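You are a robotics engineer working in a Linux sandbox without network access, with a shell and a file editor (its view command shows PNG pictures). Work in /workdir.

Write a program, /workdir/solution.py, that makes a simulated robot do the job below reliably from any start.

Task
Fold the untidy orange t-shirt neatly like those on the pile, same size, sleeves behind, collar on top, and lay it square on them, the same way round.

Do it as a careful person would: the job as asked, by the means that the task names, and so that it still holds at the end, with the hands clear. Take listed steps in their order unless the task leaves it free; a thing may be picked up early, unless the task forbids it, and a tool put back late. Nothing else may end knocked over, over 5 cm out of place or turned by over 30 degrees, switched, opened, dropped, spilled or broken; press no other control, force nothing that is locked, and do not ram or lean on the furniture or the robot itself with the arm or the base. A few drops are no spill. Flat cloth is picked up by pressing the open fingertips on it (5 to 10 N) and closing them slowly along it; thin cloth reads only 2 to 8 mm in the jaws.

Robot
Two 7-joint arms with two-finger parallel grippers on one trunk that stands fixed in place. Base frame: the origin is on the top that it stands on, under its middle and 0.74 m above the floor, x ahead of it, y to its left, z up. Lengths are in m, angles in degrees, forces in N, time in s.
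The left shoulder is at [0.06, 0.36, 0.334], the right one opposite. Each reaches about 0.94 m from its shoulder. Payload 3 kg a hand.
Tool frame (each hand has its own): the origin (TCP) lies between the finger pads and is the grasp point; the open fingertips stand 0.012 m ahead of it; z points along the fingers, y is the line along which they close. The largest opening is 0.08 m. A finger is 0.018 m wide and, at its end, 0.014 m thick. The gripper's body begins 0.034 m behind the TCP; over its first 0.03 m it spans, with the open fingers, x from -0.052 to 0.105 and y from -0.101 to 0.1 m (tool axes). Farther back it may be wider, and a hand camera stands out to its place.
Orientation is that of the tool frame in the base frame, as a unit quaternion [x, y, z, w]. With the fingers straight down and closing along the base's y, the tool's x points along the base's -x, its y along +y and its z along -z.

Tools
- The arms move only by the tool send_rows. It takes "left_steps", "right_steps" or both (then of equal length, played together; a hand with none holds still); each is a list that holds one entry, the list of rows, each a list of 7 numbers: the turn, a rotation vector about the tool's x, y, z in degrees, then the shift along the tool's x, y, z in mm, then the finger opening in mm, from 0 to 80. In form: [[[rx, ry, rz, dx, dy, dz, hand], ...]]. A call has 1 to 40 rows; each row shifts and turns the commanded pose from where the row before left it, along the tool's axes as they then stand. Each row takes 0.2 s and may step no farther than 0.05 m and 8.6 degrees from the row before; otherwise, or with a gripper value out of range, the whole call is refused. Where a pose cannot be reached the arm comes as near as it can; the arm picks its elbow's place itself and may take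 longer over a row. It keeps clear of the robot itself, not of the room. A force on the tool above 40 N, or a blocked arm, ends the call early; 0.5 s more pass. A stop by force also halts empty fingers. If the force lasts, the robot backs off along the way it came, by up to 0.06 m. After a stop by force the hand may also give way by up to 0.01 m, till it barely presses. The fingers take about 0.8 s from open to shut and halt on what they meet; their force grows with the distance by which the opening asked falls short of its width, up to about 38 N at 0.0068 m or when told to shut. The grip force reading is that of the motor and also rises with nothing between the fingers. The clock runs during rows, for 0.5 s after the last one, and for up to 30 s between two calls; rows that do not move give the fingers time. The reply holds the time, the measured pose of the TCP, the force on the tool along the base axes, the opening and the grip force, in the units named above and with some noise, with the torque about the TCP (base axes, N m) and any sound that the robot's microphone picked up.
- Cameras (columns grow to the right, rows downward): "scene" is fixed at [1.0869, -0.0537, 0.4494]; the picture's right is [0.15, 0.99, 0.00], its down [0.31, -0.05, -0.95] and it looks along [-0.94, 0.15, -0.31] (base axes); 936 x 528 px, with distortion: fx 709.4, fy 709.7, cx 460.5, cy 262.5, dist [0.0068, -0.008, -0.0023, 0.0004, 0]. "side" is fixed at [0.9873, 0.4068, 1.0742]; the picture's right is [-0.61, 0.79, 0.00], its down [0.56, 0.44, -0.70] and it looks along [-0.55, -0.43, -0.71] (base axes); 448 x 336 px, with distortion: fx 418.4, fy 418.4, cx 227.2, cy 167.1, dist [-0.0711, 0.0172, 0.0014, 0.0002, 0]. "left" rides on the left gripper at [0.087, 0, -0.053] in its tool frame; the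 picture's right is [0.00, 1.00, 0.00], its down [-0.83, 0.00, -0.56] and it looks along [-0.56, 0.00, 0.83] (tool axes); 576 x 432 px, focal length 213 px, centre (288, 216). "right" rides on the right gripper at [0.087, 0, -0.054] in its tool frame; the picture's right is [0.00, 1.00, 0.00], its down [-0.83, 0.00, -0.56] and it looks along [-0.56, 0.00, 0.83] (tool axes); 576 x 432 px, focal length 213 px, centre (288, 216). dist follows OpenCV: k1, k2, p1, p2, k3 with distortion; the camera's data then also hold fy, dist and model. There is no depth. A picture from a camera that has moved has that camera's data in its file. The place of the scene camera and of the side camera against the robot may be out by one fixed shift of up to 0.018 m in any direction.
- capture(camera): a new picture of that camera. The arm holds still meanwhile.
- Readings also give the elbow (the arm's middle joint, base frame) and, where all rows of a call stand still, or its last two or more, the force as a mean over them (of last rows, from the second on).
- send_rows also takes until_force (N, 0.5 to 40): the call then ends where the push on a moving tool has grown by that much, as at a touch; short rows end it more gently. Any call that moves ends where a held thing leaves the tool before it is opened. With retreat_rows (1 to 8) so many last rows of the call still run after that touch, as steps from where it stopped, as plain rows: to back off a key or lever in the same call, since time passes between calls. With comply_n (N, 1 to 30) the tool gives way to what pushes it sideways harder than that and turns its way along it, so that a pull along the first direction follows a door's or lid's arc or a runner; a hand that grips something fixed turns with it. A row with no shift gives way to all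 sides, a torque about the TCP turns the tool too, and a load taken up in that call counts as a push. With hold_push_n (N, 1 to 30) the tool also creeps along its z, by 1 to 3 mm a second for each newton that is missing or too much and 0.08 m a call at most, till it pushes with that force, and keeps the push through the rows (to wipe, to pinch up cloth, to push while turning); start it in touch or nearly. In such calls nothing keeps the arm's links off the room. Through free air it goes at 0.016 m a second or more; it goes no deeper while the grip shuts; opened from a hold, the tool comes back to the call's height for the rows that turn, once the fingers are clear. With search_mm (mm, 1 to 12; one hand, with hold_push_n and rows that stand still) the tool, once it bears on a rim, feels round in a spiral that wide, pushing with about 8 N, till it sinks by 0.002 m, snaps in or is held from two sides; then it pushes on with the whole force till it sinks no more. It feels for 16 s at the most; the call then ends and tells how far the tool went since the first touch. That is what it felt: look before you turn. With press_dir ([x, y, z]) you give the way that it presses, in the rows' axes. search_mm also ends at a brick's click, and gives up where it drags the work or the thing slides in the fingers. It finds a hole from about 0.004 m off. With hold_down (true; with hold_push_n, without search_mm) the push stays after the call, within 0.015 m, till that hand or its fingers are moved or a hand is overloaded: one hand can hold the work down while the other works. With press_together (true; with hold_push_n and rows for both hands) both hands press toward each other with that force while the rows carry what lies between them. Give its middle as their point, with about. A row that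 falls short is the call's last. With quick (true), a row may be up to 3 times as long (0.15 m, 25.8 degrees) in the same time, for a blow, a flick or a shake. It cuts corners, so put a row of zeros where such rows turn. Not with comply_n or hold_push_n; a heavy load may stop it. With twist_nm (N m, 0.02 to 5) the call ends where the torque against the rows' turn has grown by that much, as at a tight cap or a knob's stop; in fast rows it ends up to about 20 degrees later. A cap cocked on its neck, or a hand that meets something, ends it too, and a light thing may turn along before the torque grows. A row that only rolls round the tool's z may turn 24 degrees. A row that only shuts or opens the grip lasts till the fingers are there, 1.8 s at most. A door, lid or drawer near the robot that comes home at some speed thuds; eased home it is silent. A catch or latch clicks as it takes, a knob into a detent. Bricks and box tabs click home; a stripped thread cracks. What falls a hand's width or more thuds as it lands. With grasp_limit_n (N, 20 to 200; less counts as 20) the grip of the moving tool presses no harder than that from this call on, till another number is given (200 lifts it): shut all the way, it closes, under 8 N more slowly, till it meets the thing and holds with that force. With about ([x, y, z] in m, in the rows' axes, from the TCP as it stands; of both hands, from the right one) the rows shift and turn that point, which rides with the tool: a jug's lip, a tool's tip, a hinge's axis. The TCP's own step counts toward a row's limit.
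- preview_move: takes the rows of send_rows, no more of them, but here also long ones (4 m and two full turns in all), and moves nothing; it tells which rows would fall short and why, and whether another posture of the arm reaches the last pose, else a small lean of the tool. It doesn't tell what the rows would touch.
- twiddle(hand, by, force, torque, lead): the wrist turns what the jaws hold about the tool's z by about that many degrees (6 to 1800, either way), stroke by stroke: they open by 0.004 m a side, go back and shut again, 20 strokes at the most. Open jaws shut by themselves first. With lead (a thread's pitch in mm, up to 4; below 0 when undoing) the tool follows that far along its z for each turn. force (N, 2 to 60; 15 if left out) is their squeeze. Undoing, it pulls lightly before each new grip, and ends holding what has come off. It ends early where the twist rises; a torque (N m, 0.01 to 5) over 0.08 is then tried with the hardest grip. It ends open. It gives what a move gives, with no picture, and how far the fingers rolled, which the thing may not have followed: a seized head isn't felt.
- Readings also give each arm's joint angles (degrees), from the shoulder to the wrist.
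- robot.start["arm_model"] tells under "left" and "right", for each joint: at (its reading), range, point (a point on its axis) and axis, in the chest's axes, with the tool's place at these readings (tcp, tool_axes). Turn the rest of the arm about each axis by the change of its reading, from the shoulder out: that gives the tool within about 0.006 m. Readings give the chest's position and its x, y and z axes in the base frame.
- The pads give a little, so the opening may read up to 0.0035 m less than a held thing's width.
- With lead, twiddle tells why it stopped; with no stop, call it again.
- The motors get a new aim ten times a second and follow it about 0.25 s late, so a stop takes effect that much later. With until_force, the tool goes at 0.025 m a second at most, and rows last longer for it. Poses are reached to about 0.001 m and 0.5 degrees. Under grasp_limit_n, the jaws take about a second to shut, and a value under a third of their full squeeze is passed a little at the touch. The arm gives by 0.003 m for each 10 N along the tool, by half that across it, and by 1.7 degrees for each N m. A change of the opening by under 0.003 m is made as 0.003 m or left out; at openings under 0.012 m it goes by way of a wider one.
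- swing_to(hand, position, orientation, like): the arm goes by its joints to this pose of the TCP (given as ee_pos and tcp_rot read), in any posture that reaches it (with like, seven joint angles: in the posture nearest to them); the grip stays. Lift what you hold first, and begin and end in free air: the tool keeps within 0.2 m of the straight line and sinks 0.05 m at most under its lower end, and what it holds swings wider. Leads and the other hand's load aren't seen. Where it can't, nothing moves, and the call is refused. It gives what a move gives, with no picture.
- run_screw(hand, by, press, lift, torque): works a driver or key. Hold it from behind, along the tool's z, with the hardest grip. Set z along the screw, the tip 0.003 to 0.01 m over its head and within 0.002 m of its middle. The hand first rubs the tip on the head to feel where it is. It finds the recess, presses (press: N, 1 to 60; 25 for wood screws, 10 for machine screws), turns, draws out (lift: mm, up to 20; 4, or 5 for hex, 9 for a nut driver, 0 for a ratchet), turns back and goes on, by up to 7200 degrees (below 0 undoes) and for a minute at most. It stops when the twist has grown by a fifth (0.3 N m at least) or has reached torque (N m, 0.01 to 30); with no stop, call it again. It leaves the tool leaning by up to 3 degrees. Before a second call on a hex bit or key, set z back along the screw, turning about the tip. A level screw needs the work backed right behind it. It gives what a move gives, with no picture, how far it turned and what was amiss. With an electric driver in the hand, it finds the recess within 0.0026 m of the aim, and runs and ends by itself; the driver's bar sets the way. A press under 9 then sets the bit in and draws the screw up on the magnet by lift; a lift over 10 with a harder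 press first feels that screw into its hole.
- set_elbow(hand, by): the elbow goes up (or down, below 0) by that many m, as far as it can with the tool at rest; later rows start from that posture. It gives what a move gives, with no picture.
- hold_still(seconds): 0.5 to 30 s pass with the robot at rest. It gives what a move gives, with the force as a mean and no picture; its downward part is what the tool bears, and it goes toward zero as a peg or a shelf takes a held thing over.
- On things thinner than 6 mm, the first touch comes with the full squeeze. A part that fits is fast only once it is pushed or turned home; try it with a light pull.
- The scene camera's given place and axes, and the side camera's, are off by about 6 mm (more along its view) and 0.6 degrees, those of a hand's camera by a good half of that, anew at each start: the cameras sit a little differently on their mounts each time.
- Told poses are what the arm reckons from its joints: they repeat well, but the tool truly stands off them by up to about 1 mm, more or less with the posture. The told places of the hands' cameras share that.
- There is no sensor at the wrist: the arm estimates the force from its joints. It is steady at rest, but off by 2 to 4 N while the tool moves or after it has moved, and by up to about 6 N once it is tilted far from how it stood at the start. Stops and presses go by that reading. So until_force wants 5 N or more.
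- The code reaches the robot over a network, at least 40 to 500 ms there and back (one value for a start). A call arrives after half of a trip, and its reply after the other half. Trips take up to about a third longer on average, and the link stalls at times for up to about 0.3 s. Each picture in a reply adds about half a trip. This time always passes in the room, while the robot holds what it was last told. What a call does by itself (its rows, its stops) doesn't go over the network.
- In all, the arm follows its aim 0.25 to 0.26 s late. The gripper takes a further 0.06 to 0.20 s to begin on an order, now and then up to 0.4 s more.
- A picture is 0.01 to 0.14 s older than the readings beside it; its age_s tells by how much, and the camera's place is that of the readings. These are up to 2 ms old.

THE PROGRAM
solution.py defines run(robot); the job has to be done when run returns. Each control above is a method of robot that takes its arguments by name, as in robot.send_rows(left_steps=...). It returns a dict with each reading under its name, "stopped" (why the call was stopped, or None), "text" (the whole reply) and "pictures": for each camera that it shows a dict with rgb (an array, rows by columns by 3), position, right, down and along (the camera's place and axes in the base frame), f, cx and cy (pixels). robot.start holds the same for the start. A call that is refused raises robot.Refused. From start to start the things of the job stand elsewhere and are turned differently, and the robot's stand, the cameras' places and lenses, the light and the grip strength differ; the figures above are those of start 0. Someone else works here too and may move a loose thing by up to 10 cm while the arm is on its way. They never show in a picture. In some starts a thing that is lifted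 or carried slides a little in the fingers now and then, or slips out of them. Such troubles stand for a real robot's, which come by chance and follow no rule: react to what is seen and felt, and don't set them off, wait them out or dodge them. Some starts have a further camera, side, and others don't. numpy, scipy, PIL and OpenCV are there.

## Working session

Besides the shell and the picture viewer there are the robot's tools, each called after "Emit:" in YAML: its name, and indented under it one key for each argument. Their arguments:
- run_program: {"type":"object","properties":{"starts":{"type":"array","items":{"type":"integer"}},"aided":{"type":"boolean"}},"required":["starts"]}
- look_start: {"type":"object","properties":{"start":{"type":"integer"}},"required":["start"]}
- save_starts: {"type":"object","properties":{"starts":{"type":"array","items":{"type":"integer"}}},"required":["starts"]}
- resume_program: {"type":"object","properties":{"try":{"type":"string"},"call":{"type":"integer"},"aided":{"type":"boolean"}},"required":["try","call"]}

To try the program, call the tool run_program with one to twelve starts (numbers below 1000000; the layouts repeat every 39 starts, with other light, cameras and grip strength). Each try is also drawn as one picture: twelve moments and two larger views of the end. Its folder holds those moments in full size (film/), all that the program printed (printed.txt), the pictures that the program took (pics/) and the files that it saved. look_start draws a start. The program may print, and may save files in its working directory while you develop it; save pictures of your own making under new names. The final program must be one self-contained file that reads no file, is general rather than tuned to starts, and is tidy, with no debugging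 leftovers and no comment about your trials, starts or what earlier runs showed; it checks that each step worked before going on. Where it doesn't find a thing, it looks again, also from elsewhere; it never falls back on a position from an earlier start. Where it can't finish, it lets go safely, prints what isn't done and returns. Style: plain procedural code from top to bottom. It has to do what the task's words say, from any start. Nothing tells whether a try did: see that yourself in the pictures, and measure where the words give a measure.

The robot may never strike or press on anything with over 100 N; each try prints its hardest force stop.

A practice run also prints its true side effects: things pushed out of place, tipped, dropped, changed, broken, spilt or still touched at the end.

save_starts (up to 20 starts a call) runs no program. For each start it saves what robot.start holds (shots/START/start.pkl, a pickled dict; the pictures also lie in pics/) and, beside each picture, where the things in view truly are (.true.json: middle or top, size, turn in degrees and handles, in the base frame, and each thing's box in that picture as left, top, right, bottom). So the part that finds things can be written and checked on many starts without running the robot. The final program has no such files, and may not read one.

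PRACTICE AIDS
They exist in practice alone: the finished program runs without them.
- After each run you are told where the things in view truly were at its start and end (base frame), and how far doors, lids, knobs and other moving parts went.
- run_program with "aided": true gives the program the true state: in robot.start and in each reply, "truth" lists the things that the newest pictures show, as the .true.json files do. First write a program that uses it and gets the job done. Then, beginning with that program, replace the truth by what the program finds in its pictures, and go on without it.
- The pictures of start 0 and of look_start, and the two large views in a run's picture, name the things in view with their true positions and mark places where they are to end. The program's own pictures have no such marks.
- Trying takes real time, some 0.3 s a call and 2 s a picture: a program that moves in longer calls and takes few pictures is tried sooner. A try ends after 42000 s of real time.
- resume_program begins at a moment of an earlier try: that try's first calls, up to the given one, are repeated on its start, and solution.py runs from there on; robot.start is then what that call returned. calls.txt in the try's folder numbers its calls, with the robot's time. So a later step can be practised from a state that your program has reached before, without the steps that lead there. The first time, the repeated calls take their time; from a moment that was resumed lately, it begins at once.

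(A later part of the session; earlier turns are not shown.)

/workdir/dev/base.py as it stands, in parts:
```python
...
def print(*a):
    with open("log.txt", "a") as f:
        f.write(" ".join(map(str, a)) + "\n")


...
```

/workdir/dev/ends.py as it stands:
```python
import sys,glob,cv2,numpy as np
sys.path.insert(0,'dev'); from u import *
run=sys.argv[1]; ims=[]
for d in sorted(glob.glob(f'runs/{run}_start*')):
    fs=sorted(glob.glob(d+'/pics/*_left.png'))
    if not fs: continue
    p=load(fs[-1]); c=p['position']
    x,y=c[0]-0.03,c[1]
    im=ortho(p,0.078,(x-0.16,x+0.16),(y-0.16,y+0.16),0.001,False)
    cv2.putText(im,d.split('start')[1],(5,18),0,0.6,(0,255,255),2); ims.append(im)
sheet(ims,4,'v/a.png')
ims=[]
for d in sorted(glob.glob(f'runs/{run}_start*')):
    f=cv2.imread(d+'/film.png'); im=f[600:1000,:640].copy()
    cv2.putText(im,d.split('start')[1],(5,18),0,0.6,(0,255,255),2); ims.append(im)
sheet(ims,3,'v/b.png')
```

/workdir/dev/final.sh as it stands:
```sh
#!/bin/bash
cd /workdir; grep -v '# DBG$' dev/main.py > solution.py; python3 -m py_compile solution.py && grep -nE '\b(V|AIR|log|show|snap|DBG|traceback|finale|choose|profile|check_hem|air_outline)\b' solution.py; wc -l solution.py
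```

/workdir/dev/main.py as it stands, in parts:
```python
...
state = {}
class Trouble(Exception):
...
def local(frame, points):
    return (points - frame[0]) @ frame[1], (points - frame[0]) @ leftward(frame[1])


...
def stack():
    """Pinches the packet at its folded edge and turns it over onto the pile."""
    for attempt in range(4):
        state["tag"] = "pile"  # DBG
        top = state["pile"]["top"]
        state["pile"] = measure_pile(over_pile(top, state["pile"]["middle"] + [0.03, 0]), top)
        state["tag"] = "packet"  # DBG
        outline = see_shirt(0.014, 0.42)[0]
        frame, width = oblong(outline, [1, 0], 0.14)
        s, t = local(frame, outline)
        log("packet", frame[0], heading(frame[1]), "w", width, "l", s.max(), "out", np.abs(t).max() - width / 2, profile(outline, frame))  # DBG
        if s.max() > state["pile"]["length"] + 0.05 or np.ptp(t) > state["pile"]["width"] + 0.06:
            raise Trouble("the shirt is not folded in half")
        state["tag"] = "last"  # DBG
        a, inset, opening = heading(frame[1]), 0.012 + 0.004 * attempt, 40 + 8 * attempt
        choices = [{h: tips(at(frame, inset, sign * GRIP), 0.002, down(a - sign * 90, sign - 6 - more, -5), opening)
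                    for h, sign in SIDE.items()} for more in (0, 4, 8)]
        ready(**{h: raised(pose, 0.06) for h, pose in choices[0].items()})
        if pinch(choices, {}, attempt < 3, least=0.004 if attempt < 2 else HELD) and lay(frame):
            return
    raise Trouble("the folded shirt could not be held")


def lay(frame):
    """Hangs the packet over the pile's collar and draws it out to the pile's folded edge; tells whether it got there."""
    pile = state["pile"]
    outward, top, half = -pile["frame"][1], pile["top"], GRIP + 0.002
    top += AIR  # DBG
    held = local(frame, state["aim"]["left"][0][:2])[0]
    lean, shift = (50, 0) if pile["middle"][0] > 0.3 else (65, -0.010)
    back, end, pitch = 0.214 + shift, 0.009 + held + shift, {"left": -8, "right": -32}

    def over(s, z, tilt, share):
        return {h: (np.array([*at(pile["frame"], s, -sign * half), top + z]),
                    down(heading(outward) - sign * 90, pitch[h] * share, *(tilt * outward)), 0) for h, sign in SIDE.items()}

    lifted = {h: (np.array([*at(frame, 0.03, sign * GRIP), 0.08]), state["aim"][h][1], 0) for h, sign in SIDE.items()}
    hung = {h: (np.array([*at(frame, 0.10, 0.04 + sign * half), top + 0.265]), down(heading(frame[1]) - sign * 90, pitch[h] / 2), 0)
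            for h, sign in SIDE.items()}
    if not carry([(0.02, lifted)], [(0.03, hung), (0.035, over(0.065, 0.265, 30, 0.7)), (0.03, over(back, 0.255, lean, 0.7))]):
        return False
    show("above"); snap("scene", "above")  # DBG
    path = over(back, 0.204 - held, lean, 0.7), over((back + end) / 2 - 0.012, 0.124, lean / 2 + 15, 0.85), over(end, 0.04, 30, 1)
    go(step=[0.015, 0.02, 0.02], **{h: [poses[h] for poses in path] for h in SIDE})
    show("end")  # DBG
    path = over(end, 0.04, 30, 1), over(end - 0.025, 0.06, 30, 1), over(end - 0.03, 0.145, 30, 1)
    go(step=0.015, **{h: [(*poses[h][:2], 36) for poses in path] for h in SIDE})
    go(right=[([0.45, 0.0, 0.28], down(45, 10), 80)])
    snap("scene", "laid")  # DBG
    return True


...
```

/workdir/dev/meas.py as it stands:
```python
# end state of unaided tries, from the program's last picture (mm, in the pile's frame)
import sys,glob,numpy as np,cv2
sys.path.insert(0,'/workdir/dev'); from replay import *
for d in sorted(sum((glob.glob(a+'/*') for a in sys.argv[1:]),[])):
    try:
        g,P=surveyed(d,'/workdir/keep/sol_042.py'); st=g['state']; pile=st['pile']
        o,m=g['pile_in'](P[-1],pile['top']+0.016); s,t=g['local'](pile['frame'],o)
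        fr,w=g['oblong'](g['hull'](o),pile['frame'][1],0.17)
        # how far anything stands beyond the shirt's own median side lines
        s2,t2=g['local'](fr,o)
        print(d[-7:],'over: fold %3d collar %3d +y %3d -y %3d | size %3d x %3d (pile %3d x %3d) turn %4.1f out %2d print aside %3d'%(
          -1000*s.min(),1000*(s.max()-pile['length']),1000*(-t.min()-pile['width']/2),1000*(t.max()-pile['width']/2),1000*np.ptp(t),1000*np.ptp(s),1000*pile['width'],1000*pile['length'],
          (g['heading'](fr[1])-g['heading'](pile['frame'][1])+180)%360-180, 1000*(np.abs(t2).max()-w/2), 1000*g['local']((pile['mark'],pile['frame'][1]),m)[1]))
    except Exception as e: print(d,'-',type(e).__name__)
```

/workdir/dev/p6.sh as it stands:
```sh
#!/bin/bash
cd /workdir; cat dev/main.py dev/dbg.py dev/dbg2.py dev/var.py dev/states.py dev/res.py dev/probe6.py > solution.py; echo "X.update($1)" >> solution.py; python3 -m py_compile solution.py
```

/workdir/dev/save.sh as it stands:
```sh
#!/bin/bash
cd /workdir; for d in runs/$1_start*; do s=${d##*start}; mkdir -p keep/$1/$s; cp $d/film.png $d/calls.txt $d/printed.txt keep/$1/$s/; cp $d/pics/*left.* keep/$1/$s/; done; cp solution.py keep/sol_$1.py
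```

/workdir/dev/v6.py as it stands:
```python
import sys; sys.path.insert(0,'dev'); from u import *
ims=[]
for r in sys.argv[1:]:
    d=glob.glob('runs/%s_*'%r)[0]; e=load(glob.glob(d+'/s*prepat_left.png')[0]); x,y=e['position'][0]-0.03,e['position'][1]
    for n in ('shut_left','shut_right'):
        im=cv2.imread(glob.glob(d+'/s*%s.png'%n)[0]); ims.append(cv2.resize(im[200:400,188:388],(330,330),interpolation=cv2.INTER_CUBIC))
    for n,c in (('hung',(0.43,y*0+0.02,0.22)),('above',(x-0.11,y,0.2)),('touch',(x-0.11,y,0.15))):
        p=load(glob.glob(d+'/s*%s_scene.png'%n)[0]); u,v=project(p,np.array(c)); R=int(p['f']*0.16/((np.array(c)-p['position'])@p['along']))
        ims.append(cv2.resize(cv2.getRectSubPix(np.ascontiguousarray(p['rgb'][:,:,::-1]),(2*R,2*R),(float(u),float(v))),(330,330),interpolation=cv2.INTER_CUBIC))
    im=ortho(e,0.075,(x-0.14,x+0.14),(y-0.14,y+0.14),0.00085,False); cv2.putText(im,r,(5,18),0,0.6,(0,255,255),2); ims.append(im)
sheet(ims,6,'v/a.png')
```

Emit:
resume_program:
  try: "054_start464"
  call: 74

```text
start 464: the program ran to its end; ended at 170 s after 29 calls; force stops 0; side effects: none; picture: runs/062_start464/film.png
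truly, at the start (base frame, m): orange t-shirt middle [0.22, -0.003, 0.006], its own corners (two of the hem, then the upper outer ends) [[0.205, -0.063, 0.013], [0.115, 0.246, 0.013], [0.201, -0.024, 0.017], [0.302, -0.006, 0.021]], the middle of its top edge [0.189, -0.187, 0.002], 61% lying open; folded orange t-shirt middle [0.323, 0.432, 0.052], turned 90.0 degrees; folded orange t-shirt middle [0.31, 0.433, 0.031], turned 91.0 degrees; folded orange t-shirt middle [0.319, 0.43, 0.01], turned 89.0 degrees
truly, at the end (base frame, m): orange t-shirt middle [0.33, 0.434, 0.077], its own corners (two of the hem, then the upper outer ends) [[0.239, 0.35, 0.069], [0.244, 0.454, 0.076], [0.291, 0.386, 0.075], [0.296, 0.491, 0.077]], the middle of its top edge [0.22, 0.437, 0.064], 26% lying open; folded orange t-shirt middle [0.323, 0.432, 0.052], turned 90.0 degrees; folded orange t-shirt middle [0.31, 0.433, 0.031], turned 91.0 degrees; folded orange t-shirt middle [0.319, 0.43, 0.01], turned 89.0 degrees
464 {'midx': 0.012, 'midz': 0.124, 'touch': 0.204, 'speed': 0.02, 'inset': 0.012, 'opening': 40, 'z': 0.002, 'lean': -5, 'sweep': 0, 'tension': -0.003, 'held': 0.012, 'pitch': {'left': -8, 'right': -32}}
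pinched True [0.007, 0.0057]
widths [0.0065, 0.0051]
prepat [[-82, 82], [-91, 85], [-97, 99], [-98, 107]] [164, 176, 196, 205] s -2 5
real 735.3184480667114
```

```bash
cd /workdir; dev/p6.sh "opening=56, inset=0.020"
```

```text
(no output)
```

Emit:
resume_program:
  try: "054_start464"
  call: 74

```text
start 464: the program ran to its end; ended at 172 s after 29 calls; force stops 0; side effects: none; picture: runs/063_start464/film.png
truly, at the start (base frame, m): orange t-shirt middle [0.22, -0.003, 0.006], its own corners (two of the hem, then the upper outer ends) [[0.205, -0.063, 0.013], [0.115, 0.246, 0.013], [0.201, -0.024, 0.017], [0.302, -0.006, 0.021]], the middle of its top edge [0.189, -0.187, 0.002], 61% lying open; folded orange t-shirt middle [0.323, 0.432, 0.052], turned 90.0 degrees; folded orange t-shirt middle [0.31, 0.433, 0.031], turned 91.0 degrees; folded orange t-shirt middle [0.319, 0.43, 0.01], turned 89.0 degrees
truly, at the end (base frame, m): orange t-shirt middle [0.344, 0.435, 0.076], its own corners (two of the hem, then the upper outer ends) [[0.238, 0.383, 0.073], [0.246, 0.458, 0.071], [0.327, 0.376, 0.071], [0.321, 0.486, 0.077]], the middle of its top edge [0.232, 0.435, 0.064], 25% lying open; folded orange t-shirt middle [0.323, 0.432, 0.052], turned 90.0 degrees; folded orange t-shirt middle [0.31, 0.433, 0.031], turned 91.0 degrees; folded orange t-shirt middle [0.319, 0.43, 0.01], turned 89.0 degrees
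464 {'midx': 0.012, 'midz': 0.124, 'touch': 0.204, 'speed': 0.02, 'inset': 0.02, 'opening': 56, 'z': 0.002, 'lean': -5, 'sweep': 0, 'tension': 0.002, 'held': 0.012, 'pitch': {'left': -8, 'right': -32}}
pinched True [0.0089, 0.0078]
widths [0.0078, 0.0073]
prepat [[-89, 83], [-88, 84], [-93, 87], [-92, 88]] [172, 172, 180, 180] s -9 -5
real 900.5223393440247
```

```bash
cd /workdir; python3 dev/v6.py 060 061 062 063
```

```text
Traceback (most recent call last):
  File "/workdir/dev/v6.py", line 4, in <module>
    d=glob.glob('runs/%s_*'%r)[0]; e=load(glob.glob(d+'/s*prepat_left.png')[0]); x,y=e['position'][0]-0.03,e['position'][1]
                                          ~~~~~~~~~~~~~~~~~~~~~~~~~~~~~~~~~^^^
IndexError: list index out of range
```

View /workdir/v/a.png

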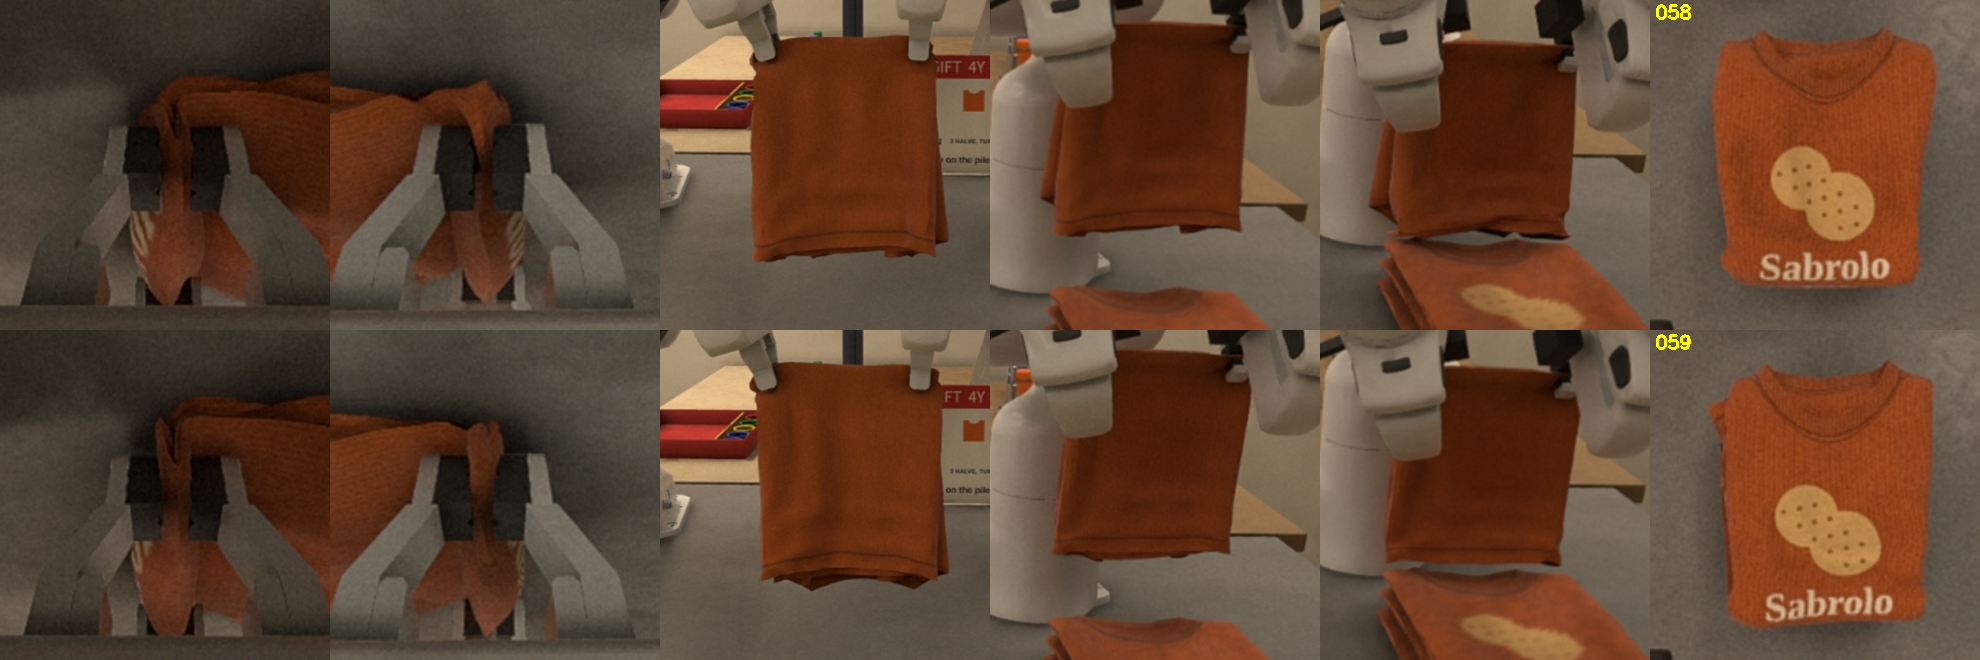

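```bash
cd /workdir; python3 dev/v6.py 060 062 063; dev/p6.sh "opening=56, inset=0.020"
```

```text
(no output)
```

View /workdir/v/a.png

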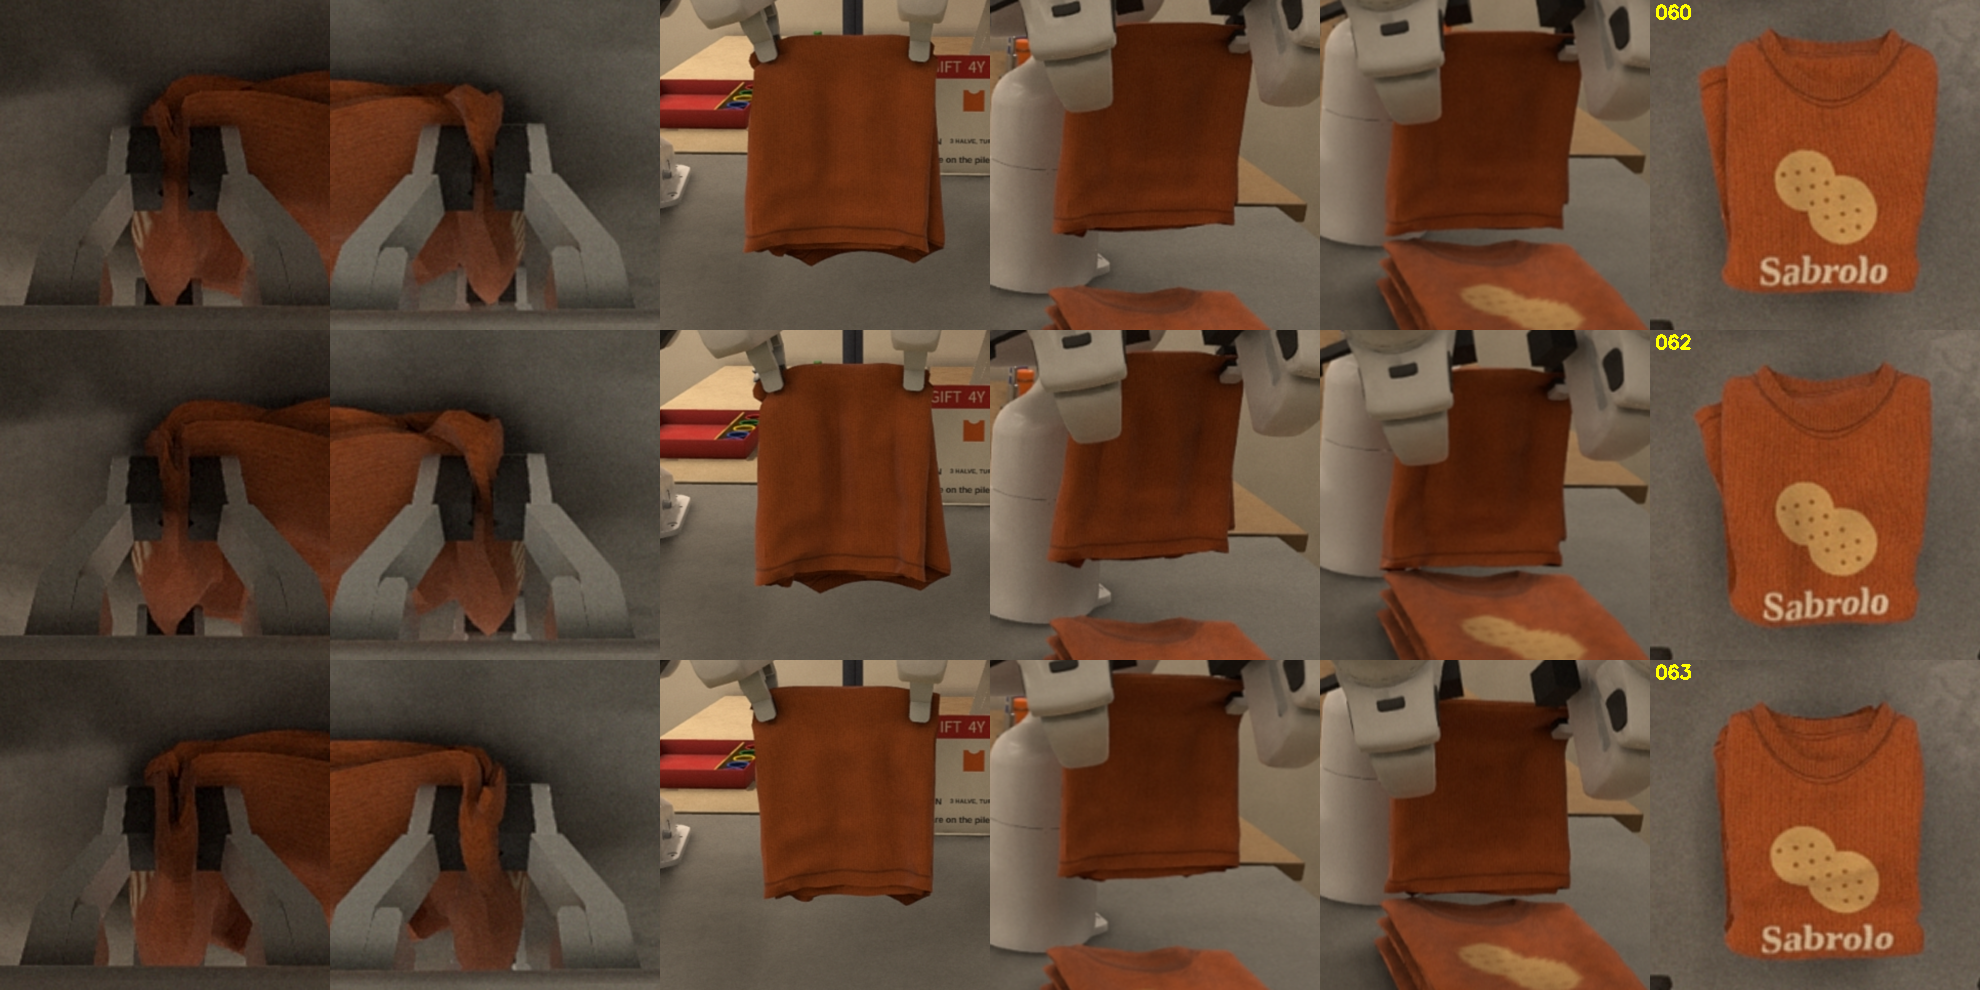

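```bash
cd /workdir; for r in 059 060 062 063; do grep -A2 -E '^# (down|shut)' runs/${r}_start464/log.txt | cut -c1-110; done
python3 - <<'E'
s=open('dev/main.py').read()
def rep(a,b):
    global s
    assert s.count(a)==1,(a,s.count(a)); s=s.replace(a,b)
rep('''    """Pinches the packet at its folded edge and turns it over onto the pile."""''',
    '''    """Pinches the packet at its folded edge, so deep that its halves can't skew, and turns it over onto the pile."""''')
rep('0.012 + 0.004 * attempt, 40 + 8 * attempt','0.020 + 0.002 * attempt, 56 + 4 * attempt')
rep('and lay(frame):','and lay(frame, inset + opening / 2000):')
rep('''def lay(frame):
    """Hangs the packet over the pile's collar and draws it out to the pile's folded edge; tells whether it got there."""
''','''def lay(frame, bite):
    """Hangs the packet over the pile's collar and draws it out to the pile's folded edge; tells whether it got there.

    bite is the length of it that the fingers have gathered up.
    """
''')
rep('''    held = local(frame, state["aim"]["left"][0][:2])[0]
''','')
rep('0.214 + shift, 0.009 + held + shift,','0.214 + shift, bite - 0.012 + shift,')
rep('over(back, 0.204 - held, lean, 0.7), over((back + end) / 2 - 0.012, 0.124, lean / 2 + 15, 0.85)','over(back, 0.226 - bite, lean, 0.7), over((back + end) / 2 - 0.012, 0.117, lean / 2 + 15, 0.85)')
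open('dev/main.py','w').write(s)
E
dev/final.sh; diff keep/sol_054.py solution.py; cp dev/main.py keep/main_064.py; cp solution.py keep/sol_064.py
python3 -c "
for n in (433,435,439,444,446,447,449,452,480,484,567,581): print(n,n%39,end='; ')"
```

```text
# down t=140.8 real=145 
    l [0.3345, 0.0725, 0.0199] e [0.5, -0.4, 2.2] F [-1.5, -0.1, 3.0] w 0.0397 0.1 [47, 22, -8, 155, -34, -6, 
    r [0.3386, -0.0627, 0.0193] e [0.5, 0.4, 1.4] F [0.2, 0.7, 3.4] w 0.04 0.1 [44, 23, -3, 155, -26, -8, -25]
# shut t=141.9 real=178 
    l [0.3348, 0.0717, 0.0206] e [0.8, -1.2, 2.9] F [-1.7, 0.6, 4.9] w 0.0073 35.9 [47, 22, -8, 155, -34, -6, 
    r [0.3382, -0.0625, 0.0207] e [0.1, 0.6, 2.8] F [0.7, 2.8, 3.8] w 0.0057 35.8 [43, 23, -2, 155, -26, -7, -
# down t=142.2 real=234 
    l [0.3366, 0.0749, 0.0194] e [0.6, -0.1, 1.7] F [-3.1, 0.2, 4.3] w 0.0397 0.0 [46, 22, -7, 155, -31, -6, -
    r [0.3359, -0.0606, 0.0197] e [-0.1, 0.4, 1.8] F [0.2, 1.6, 6.2] w 0.0402 0.7 [44, 23, -3, 155, -27, -7, -
# shut t=143.6 real=287 
    l [0.3369, 0.0735, 0.0199] e [0.9, -1.5, 2.2] F [-1.5, -1.2, 6.3] w 0.007 36.3 [46, 22, -7, 155, -31, -6, 
    r [0.3368, -0.0602, 0.0212] e [0.8, 0.8, 3.3] F [1.1, 1.4, 7.6] w 0.0057 36.1 [45, 23, -4, 155, -27, -7, -
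# down t=142.3 real=119 
    l [0.3361, 0.0734, 0.0199] e [0.1, -1.6, 2.2] F [-1.6, 0.0, 4.3] w 0.0397 0.1 [46, 22, -7, 155, -34, -6, -
    r [0.3362, -0.0603, 0.0197] e [0.2, 0.7, 1.8] F [-0.4, 1.5, 6.1] w 0.04 0.1 [44, 23, -3, 155, -27, -7, -22
# shut t=143.5 real=167 
    l [0.3365, 0.0727, 0.0208] e [0.5, -2.3, 3.1] F [-0.1, -1.2, 4.2] w 0.007 35.9 [45, 22, -6, 155, -34, -6, 
    r [0.3369, -0.0591, 0.0215] e [0.9, 1.9, 3.6] F [0.6, 2.4, 10.1] w 0.0057 36.2 [44, 23, -3, 155, -27, -7, 
# down t=142.1 real=140 
    l [0.3438, 0.075, 0.0199] e [-0.2, -0.0, 1.5] F [-1.5, -1.1, 2.9] w 0.0556 0.1 [43, 23, -5, 154, -34, -5, 
    r [0.3434, -0.0611, 0.0194] e [-0.6, -0.1, 0.8] F [0.2, 1.8, 2.7] w 0.0559 0.0 [42, 24, -2, 154, -26, -7, 
# shut t=144.3 real=209 
    l [0.3443, 0.0745, 0.0203] e [0.3, -0.5, 1.9] F [-0.7, -1.0, 6.2] w 0.0089 35.9 [42, 23, -5, 154, -34, -5,
    r [0.344, -0.0604, 0.0207] e [-0.0, 0.6, 2.1] F [1.2, 2.3, 4.6] w 0.0078 27.1 [42, 23, -2, 154, -26, -7, -
725 solution.py
631c631
<     """Pinches the packet at its folded edge and turns it over onto the pile."""
---
>     """Pinches the packet at its folded edge, so deep that its halves can't skew, and turns it over onto the pile."""
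640c640
<         a, inset, opening = heading(frame[1]), 0.012 + 0.004 * attempt, 40 + 8 * attempt
---
>         a, inset, opening = heading(frame[1]), 0.020 + 0.002 * attempt, 56 + 4 * attempt
644c644
<         if pinch(choices, {}, attempt < 3, least=0.004 if attempt < 2 else HELD) and lay(frame):
---
>         if pinch(choices, {}, attempt < 3, least=0.004 if attempt < 2 else HELD) and lay(frame, inset + opening / 2000):
649,650c649,653
< def lay(frame):
<     """Hangs the packet over the pile's collar and draws it out to the pile's folded edge; tells whether it got there."""
---
> def lay(frame, bite):
>     """Hangs the packet over the pile's collar and draws it out to the pile's folded edge; tells whether it got there.
> 
>     bite is the length of it that the fingers have gathered up.
>     """
653d655
<     held = local(frame, state["aim"]["left"][0][:2])[0]
655c657
<     back, end, pitch = 0.214 + shift, 0.009 + held + shift, {"left": -8, "right": -32}
---
>     back, end, pitch = 0.214 + shift, bite - 0.012 + shift, {"left": -8, "right": -32}
666c668
<     path = over(back, 0.204 - held, lean, 0.7), over((back + end) / 2 - 0.012, 0.124, lean / 2 + 15, 0.85), over(end, 0.04, 30, 1)
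---
>     path = over(back, 0.226 - bite, lean, 0.7), over((back + end) / 2 - 0.012, 0.117, lean / 2 + 15, 0.85), over(end, 0.04, 30, 1)
433 4; 435 6; 439 10; 444 15; 446 17; 447 18; 449 20; 452 23; 480 12; 484 16; 567 21; 581 35; 
```

Emit:
run_program:
  starts: [433,435,439,444,446,447,449,452,480,484,567,581]

```text
start 433: the program ran to its end; ended at 220 s after 103 calls; force stops 0; side effects: none; picture: runs/064_start433/film.png
truly, at the start (base frame, m): orange t-shirt middle [0.321, -0.04, 0.006], its own corners (two of the hem, then the upper outer ends) [[0.3, -0.099, 0.013], [0.237, 0.217, 0.013], [0.3, -0.061, 0.017], [0.402, -0.051, 0.021]], the middle of its top edge [0.274, -0.222, 0.002], 60% lying open; folded orange t-shirt middle [0.323, 0.432, 0.052], turned 90.0 degrees; folded orange t-shirt middle [0.31, 0.433, 0.031], turned 91.0 degrees; folded orange t-shirt middle [0.319, 0.43, 0.01], turned 89.0 degrees
truly, at the end (base frame, m): orange t-shirt middle [0.343, 0.431, 0.074], its own corners (two of the hem, then the upper outer ends) [[0.236, 0.403, 0.072], [0.232, 0.446, 0.076], [0.333, 0.372, 0.072], [0.323, 0.487, 0.077]], the middle of its top edge [0.232, 0.429, 0.078], 24% lying open; folded orange t-shirt middle [0.323, 0.432, 0.052], turned 90.0 degrees; folded orange t-shirt middle [0.31, 0.433, 0.031], turned 91.0 degrees; folded orange t-shirt middle [0.319, 0.43, 0.01], turned 89.0 degrees
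The shirt lies folded on the pile.

start 435: the program ran to its end; ended at 202 s after 103 calls; force stops 0; side effects: none; picture: runs/064_start435/film.png
truly, at the start (base frame, m): orange t-shirt middle [0.241, -0.038, 0.006], its own corners (two of the hem, then the upper outer ends) [[0.219, -0.096, 0.013], [0.166, 0.221, 0.013], [0.22, -0.058, 0.017], [0.323, -0.051, 0.021]], the middle of its top edge [0.189, -0.218, 0.002], 60% lying open; folded orange t-shirt middle [0.323, 0.432, 0.052], turned 90.0 degrees; folded orange t-shirt middle [0.31, 0.433, 0.031], turned 91.0 degrees; folded orange t-shirt middle [0.319, 0.43, 0.01], turned 89.0 degrees
truly, at the end (base frame, m): orange t-shirt middle [0.337, 0.426, 0.074], its own corners (two of the hem, then the upper outer ends) [[0.238, 0.397, 0.07], [0.232, 0.456, 0.069], [0.322, 0.369, 0.071], [0.326, 0.461, 0.08]], the middle of its top edge [0.223, 0.416, 0.065], 25% lying open; folded orange t-shirt middle [0.323, 0.432, 0.052], turned 90.0 degrees; folded orange t-shirt middle [0.31, 0.433, 0.031], turned 91.0 degrees; folded orange t-shirt middle [0.319, 0.43, 0.01], turned 89.0 degrees
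The shirt lies folded on the pile.

start 439: the program ran to its end; ended at 211 s after 104 calls; force stops 0; side effects: none; picture: runs/064_start439/film.png
truly, at the start (base frame, m): orange t-shirt middle [0.331, -0.025, 0.006], its own corners (two of the hem, then the upper outer ends) [[0.305, -0.082, 0.013], [0.272, 0.238, 0.013], [0.309, -0.043, 0.017], [0.411, -0.043, 0.021]], the middle of its top edge [0.268, -0.201, 0.002], 60% lying open; folded orange t-shirt middle [0.323, 0.432, 0.052], turned 90.0 degrees; folded orange t-shirt middle [0.31, 0.433, 0.031], turned 91.0 degrees; folded orange t-shirt middle [0.319, 0.43, 0.01], turned 89.0 degrees
truly, at the end (base frame, m): orange t-shirt middle [0.334, 0.431, 0.074], its own corners (two of the hem, then the upper outer ends) [[0.233, 0.385, 0.072], [0.259, 0.469, 0.078], [0.312, 0.375, 0.071], [0.298, 0.494, 0.081]], the middle of its top edge [0.221, 0.417, 0.065], 26% lying open; folded orange t-shirt middle [0.323, 0.432, 0.052], turned 90.0 degrees; folded orange t-shirt middle [0.31, 0.433, 0.031], turned 91.0 degrees; folded orange t-shirt middle [0.319, 0.43, 0.01], turned 89.0 degrees
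The shirt lies folded on the pile.

start 444: the program ran to its end; ended at 217 s after 103 calls; force stops 0; side effects: none; picture: runs/064_start444/film.png
truly, at the start (base frame, m): orange t-shirt middle [0.281, -0.043, 0.006], its own corners (two of the hem, then the upper outer ends) [[0.267, -0.103, 0.013], [0.174, 0.205, 0.013], [0.263, -0.065, 0.017], [0.363, -0.046, 0.021]], the middle of its top edge [0.252, -0.228, 0.002], 60% lying open; folded orange t-shirt middle [0.323, 0.432, 0.052], turned 90.0 degrees; folded orange t-shirt middle [0.31, 0.433, 0.031], turned 91.0 degrees; folded orange t-shirt middle [0.319, 0.43, 0.01], turned 89.0 degrees
truly, at the end (base frame, m): orange t-shirt middle [0.339, 0.433, 0.074], its own corners (two of the hem, then the upper outer ends) [[0.234, 0.401, 0.083], [0.228, 0.453, 0.074], [0.323, 0.377, 0.071], [0.314, 0.495, 0.076]], the middle of its top edge [0.23, 0.419, 0.083], 26% lying open; folded orange t-shirt middle [0.323, 0.432, 0.052], turned 90.0 degrees; folded orange t-shirt middle [0.31, 0.433, 0.031], turned 91.0 degrees; folded orange t-shirt middle [0.319, 0.43, 0.01], turned 89.0 degrees
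The shirt lies folded on the pile.

start 446: the program ran to its end; ended at 239 s after 103 calls; force stops 0; side effects: none; picture: runs/064_start446/film.png
truly, at the start (base frame, m): orange t-shirt middle [0.252, -0.033, 0.006], its own corners (two of the hem, then the upper outer ends) [[0.235, -0.093, 0.013], [0.155, 0.219, 0.013], [0.233, -0.054, 0.017], [0.334, -0.039, 0.021]], the middle of its top edge [0.215, -0.217, 0.002], 60% lying open; folded orange t-shirt middle [0.323, 0.432, 0.052], turned 90.0 degrees; folded orange t-shirt middle [0.31, 0.433, 0.031], turned 91.0 degrees; folded orange t-shirt middle [0.319, 0.43, 0.01], turned 89.0 degrees
truly, at the end (base frame, m): orange t-shirt middle [0.333, 0.433, 0.074], its own corners (two of the hem, then the upper outer ends) [[0.232, 0.399, 0.071], [0.227, 0.461, 0.069], [0.313, 0.377, 0.071], [0.307, 0.495, 0.077]], the middle of its top edge [0.218, 0.429, 0.07], 25% lying open; folded orange t-shirt middle [0.323, 0.432, 0.052], turned 90.0 degrees; folded orange t-shirt middle [0.31, 0.433, 0.031], turned 91.0 degrees; folded orange t-shirt middle [0.319, 0.43, 0.01], turned 89.0 degrees
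The shirt lies folded on the pile.

start 447: the program ran to its end; ended at 214 s after 103 calls; force stops 0; side effects: none; picture: runs/064_start447/film.png
truly, at the start (base frame, m): orange t-shirt middle [0.305, -0.117, 0.006], its own corners (two of the hem, then the upper outer ends) [[0.292, -0.178, 0.013], [0.187, 0.126, 0.013], [0.287, -0.14, 0.017], [0.387, -0.117, 0.021]], the middle of its top edge [0.283, -0.303, 0.002], 60% lying open; folded orange t-shirt middle [0.323, 0.332, 0.052], turned 90.0 degrees; folded orange t-shirt middle [0.31, 0.333, 0.031], turned 91.0 degrees; folded orange t-shirt middle [0.319, 0.33, 0.01], turned 89.0 degrees
truly, at the end (base frame, m): orange t-shirt middle [0.336, 0.329, 0.074], its own corners (two of the hem, then the upper outer ends) [[0.23, 0.293, 0.075], [0.224, 0.366, 0.067], [0.333, 0.265, 0.071], [0.312, 0.383, 0.076]], the middle of its top edge [0.221, 0.329, 0.069], 25% lying open; folded orange t-shirt middle [0.323, 0.332, 0.052], turned 90.0 degrees; folded orange t-shirt middle [0.31, 0.333, 0.031], turned 91.0 degrees; folded orange t-shirt middle [0.319, 0.33, 0.01], turned 89.0 degrees
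The shirt lies folded on the pile.

start 449: the program ran to its end; ended at 204 s after 103 calls; force stops 0; side effects: none; picture: runs/064_start449/film.png
truly, at the start (base frame, m): orange t-shirt middle [0.23, -0.005, 0.006], its own corners (two of the hem, then the upper outer ends) [[0.196, -0.056, 0.013], [0.214, 0.265, 0.013], [0.206, -0.019, 0.017], [0.307, -0.035, 0.021]], the middle of its top edge [0.14, -0.168, 0.002], 60% lying open; folded orange t-shirt middle [0.323, 0.432, 0.052], turned 90.0 degrees; folded orange t-shirt middle [0.31, 0.433, 0.031], turned 91.0 degrees; folded orange t-shirt middle [0.319, 0.43, 0.01], turned 89.0 degrees
truly, at the end (base frame, m): orange t-shirt middle [0.34, 0.431, 0.073], its own corners (two of the hem, then the upper outer ends) [[0.232, 0.372, 0.067], [0.24, 0.463, 0.076], [0.324, 0.371, 0.071], [0.312, 0.498, 0.076]], the middle of its top edge [0.227, 0.428, 0.065], 26% lying open; folded orange t-shirt middle [0.323, 0.432, 0.052], turned 90.0 degrees; folded orange t-shirt middle [0.31, 0.433, 0.031], turned 91.0 degrees; folded orange t-shirt middle [0.319, 0.43, 0.01], turned 89.0 degrees
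The shirt lies folded on the pile.

start 452: the program ran to its end; ended at 197 s after 103 calls; force stops 0; side effects: none; picture: runs/064_start452/film.png
truly, at the start (base frame, m): orange t-shirt middle [0.275, -0.041, 0.006], its own corners (two of the hem, then the upper outer ends) [[0.23, -0.084, 0.013], [0.319, 0.225, 0.013], [0.248, -0.05, 0.017], [0.343, -0.088, 0.021]], the middle of its top edge [0.151, -0.181, 0.002], 60% lying open; folded orange t-shirt middle [0.323, 0.432, 0.052], turned 90.0 degrees; folded orange t-shirt middle [0.31, 0.433, 0.031], turned 91.0 degrees; folded orange t-shirt middle [0.319, 0.43, 0.01], turned 89.0 degrees
truly, at the end (base frame, m): orange t-shirt middle [0.331, 0.428, 0.074], its own corners (two of the hem, then the upper outer ends) [[0.23, 0.394, 0.067], [0.232, 0.467, 0.065], [0.324, 0.357, 0.069], [0.303, 0.47, 0.075]], the middle of its top edge [0.215, 0.429, 0.064], 25% lying open; folded orange t-shirt middle [0.323, 0.432, 0.052], turned 90.0 degrees; folded orange t-shirt middle [0.31, 0.433, 0.031], turned 91.0 degrees; folded orange t-shirt middle [0.319, 0.43, 0.01], turned 89.0 degrees
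The shirt lies folded on the pile.

start 480: the program ran to its end; ended at 190 s after 103 calls; force stops 0; side effects: none; picture: runs/064_start480/film.png
truly, at the start (base frame, m): orange t-shirt middle [0.293, -0.032, 0.006], its own corners (two of the hem, then the upper outer ends) [[0.268, -0.089, 0.013], [0.231, 0.231, 0.013], [0.271, -0.051, 0.017], [0.374, -0.049, 0.021]], the middle of its top edge [0.232, -0.209, 0.002], 61% lying open; folded orange t-shirt middle [0.323, 0.432, 0.052], turned 90.0 degrees; folded orange t-shirt middle [0.31, 0.433, 0.031], turned 91.0 degrees; folded orange t-shirt middle [0.319, 0.43, 0.01], turned 89.0 degrees
truly, at the end (base frame, m): orange t-shirt middle [0.338, 0.432, 0.074], its own corners (two of the hem, then the upper outer ends) [[0.232, 0.398, 0.071], [0.24, 0.49, 0.082], [0.331, 0.373, 0.071], [0.309, 0.497, 0.077]], the middle of its top edge [0.226, 0.439, 0.068], 26% lying open; folded orange t-shirt middle [0.323, 0.432, 0.052], turned 90.0 degrees; folded orange t-shirt middle [0.31, 0.433, 0.031], turned 91.0 degrees; folded orange t-shirt middle [0.319, 0.43, 0.01], turned 89.0 degrees
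The shirt lies folded on the pile.

start 484: the program ran to its end; ended at 214 s after 104 calls; force stops 0; side effects: none; picture: runs/064_start484/film.png
truly, at the start (base frame, m): orange t-shirt middle [0.239, 0.05, 0.006], its own corners (two of the hem, then the upper outer ends) [[0.203, -0.001, 0.013], [0.232, 0.32, 0.013], [0.214, 0.036, 0.017], [0.315, 0.017, 0.021]], the middle of its top edge [0.144, -0.111, 0.002], 60% lying open; folded orange t-shirt middle [0.273, 0.482, 0.052], turned 90.0 degrees; folded orange t-shirt middle [0.26, 0.483, 0.031], turned 91.0 degrees; folded orange t-shirt middle [0.269, 0.48, 0.01], turned 89.0 degrees
truly, at the end (base frame, m): orange t-shirt middle [0.3, 0.479, 0.074], its own corners (two of the hem, then the upper outer ends) [[0.195, 0.448, 0.072], [0.189, 0.514, 0.069], [0.298, 0.422, 0.078], [0.267, 0.542, 0.079]], the middle of its top edge [0.19, 0.476, 0.074], 25% lying open; folded orange t-shirt middle [0.273, 0.482, 0.052], turned 90.0 degrees; folded orange t-shirt middle [0.26, 0.483, 0.031], turned 91.0 degrees; folded orange t-shirt middle [0.269, 0.48, 0.01], turned 89.0 degrees
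The shirt lies folded on the pile.

start 567: the program ran to its end; ended at 209 s after 105 calls; force stops 0; side effects: none; picture: runs/064_start567/film.png
truly, at the start (base frame, m): orange t-shirt middle [0.225, 0.024, 0.006], its own corners (two of the hem, then the upper outer ends) [[0.222, -0.038, 0.013], [0.073, 0.247, 0.013], [0.211, -0.001, 0.017], [0.306, 0.037, 0.021]], the middle of its top edge [0.231, -0.163, 0.002], 60% lying open; folded orange t-shirt middle [0.273, 0.482, 0.052], turned 90.0 degrees; folded orange t-shirt middle [0.26, 0.483, 0.031], turned 91.0 degrees; folded orange t-shirt middle [0.269, 0.48, 0.01], turned 89.0 degrees
truly, at the end (base frame, m): orange t-shirt middle [0.293, 0.48, 0.074], its own corners (two of the hem, then the upper outer ends) [[0.193, 0.451, 0.071], [0.192, 0.5, 0.069], [0.28, 0.411, 0.073], [0.266, 0.535, 0.078]], the middle of its top edge [0.18, 0.481, 0.064], 25% lying open; folded orange t-shirt middle [0.273, 0.482, 0.052], turned 90.0 degrees; folded orange t-shirt middle [0.26, 0.483, 0.031], turned 91.0 degrees; folded orange t-shirt middle [0.269, 0.48, 0.01], turned 89.0 degrees
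The shirt lies folded on the pile.

start 581: the program ran to its end; ended at 231 s after 104 calls; force stops 0; side effects: none; picture: runs/064_start581/film.png
truly, at the start (base frame, m): orange t-shirt middle [0.22, -0.003, 0.006], its own corners (two of the hem, then the upper outer ends) [[0.205, -0.063, 0.013], [0.115, 0.246, 0.013], [0.201, -0.024, 0.017], [0.302, -0.006, 0.021]], the middle of its top edge [0.189, -0.187, 0.002], 61% lying open; folded orange t-shirt middle [0.323, 0.432, 0.052], turned 90.0 degrees; folded orange t-shirt middle [0.31, 0.433, 0.031], turned 91.0 degrees; folded orange t-shirt middle [0.319, 0.43, 0.01], turned 89.0 degrees
truly, at the end (base frame, m): orange t-shirt middle [0.334, 0.431, 0.074], its own corners (two of the hem, then the upper outer ends) [[0.229, 0.397, 0.071], [0.23, 0.456, 0.068], [0.314, 0.373, 0.072], [0.305, 0.494, 0.076]], the middle of its top edge [0.218, 0.426, 0.064], 25% lying open; folded orange t-shirt middle [0.323, 0.432, 0.052], turned 90.0 degrees; folded orange t-shirt middle [0.31, 0.433, 0.031], turned 91.0 degrees; folded orange t-shirt middle [0.319, 0.43, 0.01], turned 89.0 degrees
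The shirt lies folded on the pile.
```

```bash
cd /workdir; dev/save.sh 064; python3 dev/meas.py keep/064; python3 dev/wid.py keep/064/* | tail -5; python3 dev/ends.py 064
```

```text
064/433 over: fold  10 collar   0 +y  -5 -y  -3 | size 168 x 224 (pile 176 x 214) turn  1.0 out  1 print aside  -6
064/435 over: fold   5 collar   5 +y  -5 -y   4 | size 177 x 225 (pile 177 x 214) turn  0.5 out  0 print aside   6
064/439 over: fold   5 collar   8 +y   0 -y   3 | size 180 x 228 (pile 178 x 214) turn -0.5 out  4 print aside   0
064/444 over: fold   9 collar   4 +y   0 -y   3 | size 180 x 226 (pile 177 x 212) turn  2.2 out  1 print aside   0
064/446 over: fold   5 collar  10 +y  -2 -y  -3 | size 172 x 230 (pile 177 x 214) turn  0.2 out  0 print aside  -1
064/447 over: fold   7 collar   8 +y  -2 -y   2 | size 179 x 229 (pile 179 x 214) turn  1.0 out  2 print aside  -2
064/449 over: fold  10 collar   0 +y  -1 -y  11 | size 188 x 227 (pile 178 x 216) turn  2.5 out  4 print aside  -1
064/452 over: fold   2 collar   8 +y  -1 -y   0 | size 176 x 225 (pile 178 x 214) turn -1.8 out  1 print aside   1
064/480 over: fold   6 collar   3 +y   5 -y   3 | size 187 x 226 (pile 178 x 215) turn  1.8 out  8 print aside  -2
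064/484 over: fold  19 collar  -5 +y  -3 -y   4 | size 176 x 226 (pile 175 x 212) turn  3.2 out  5 print aside  -1
064/567 over: fold   9 collar   0 +y  -2 -y   0 | size 174 x 224 (pile 177 x 213) turn -0.5 out  1 print aside  -9
064/581 over: fold   6 collar   6 +y  -3 -y  -1 | size 173 x 227 (pile 178 x 215) turn -0.2 out  0 print aside   0
mean [-82.7  82.5 -84.5  84.5 -83.5  82.8 -86.2  86.2 -83.   84.2 -83.9  83.7
 -86.1  90.3]
sd [1.9 2.9 1.6 1.7 2.3 2.1 2.1 2.3 3.3 2.9 2.8 3.1 3.3 5.1]
W [165.2 169.  166.4 172.4 167.3 167.6 176.4] [4.2 3.2 4.2 4.2 4.7 3.8 6.8]
[0.49 0.67 0.69 0.87 0.76 0.61 1.  ]
```

View /workdir/v/a.png

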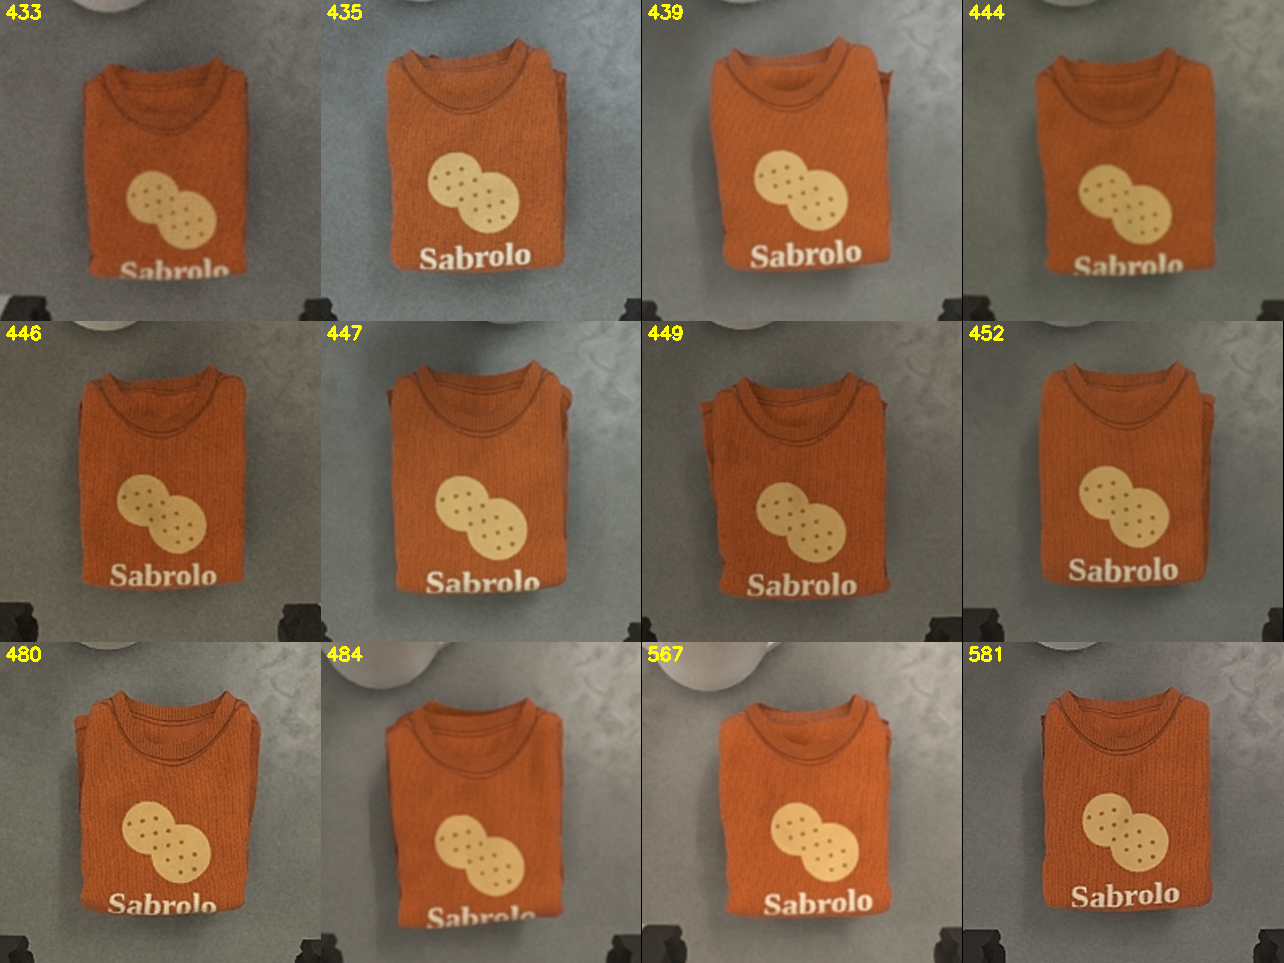

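```bash
cd /workdir; cmp solution.py keep/sol_064.py && echo same; ls keep/064
```

```text
same
433
435
439
444
446
447
449
452
480
484
567
581
```

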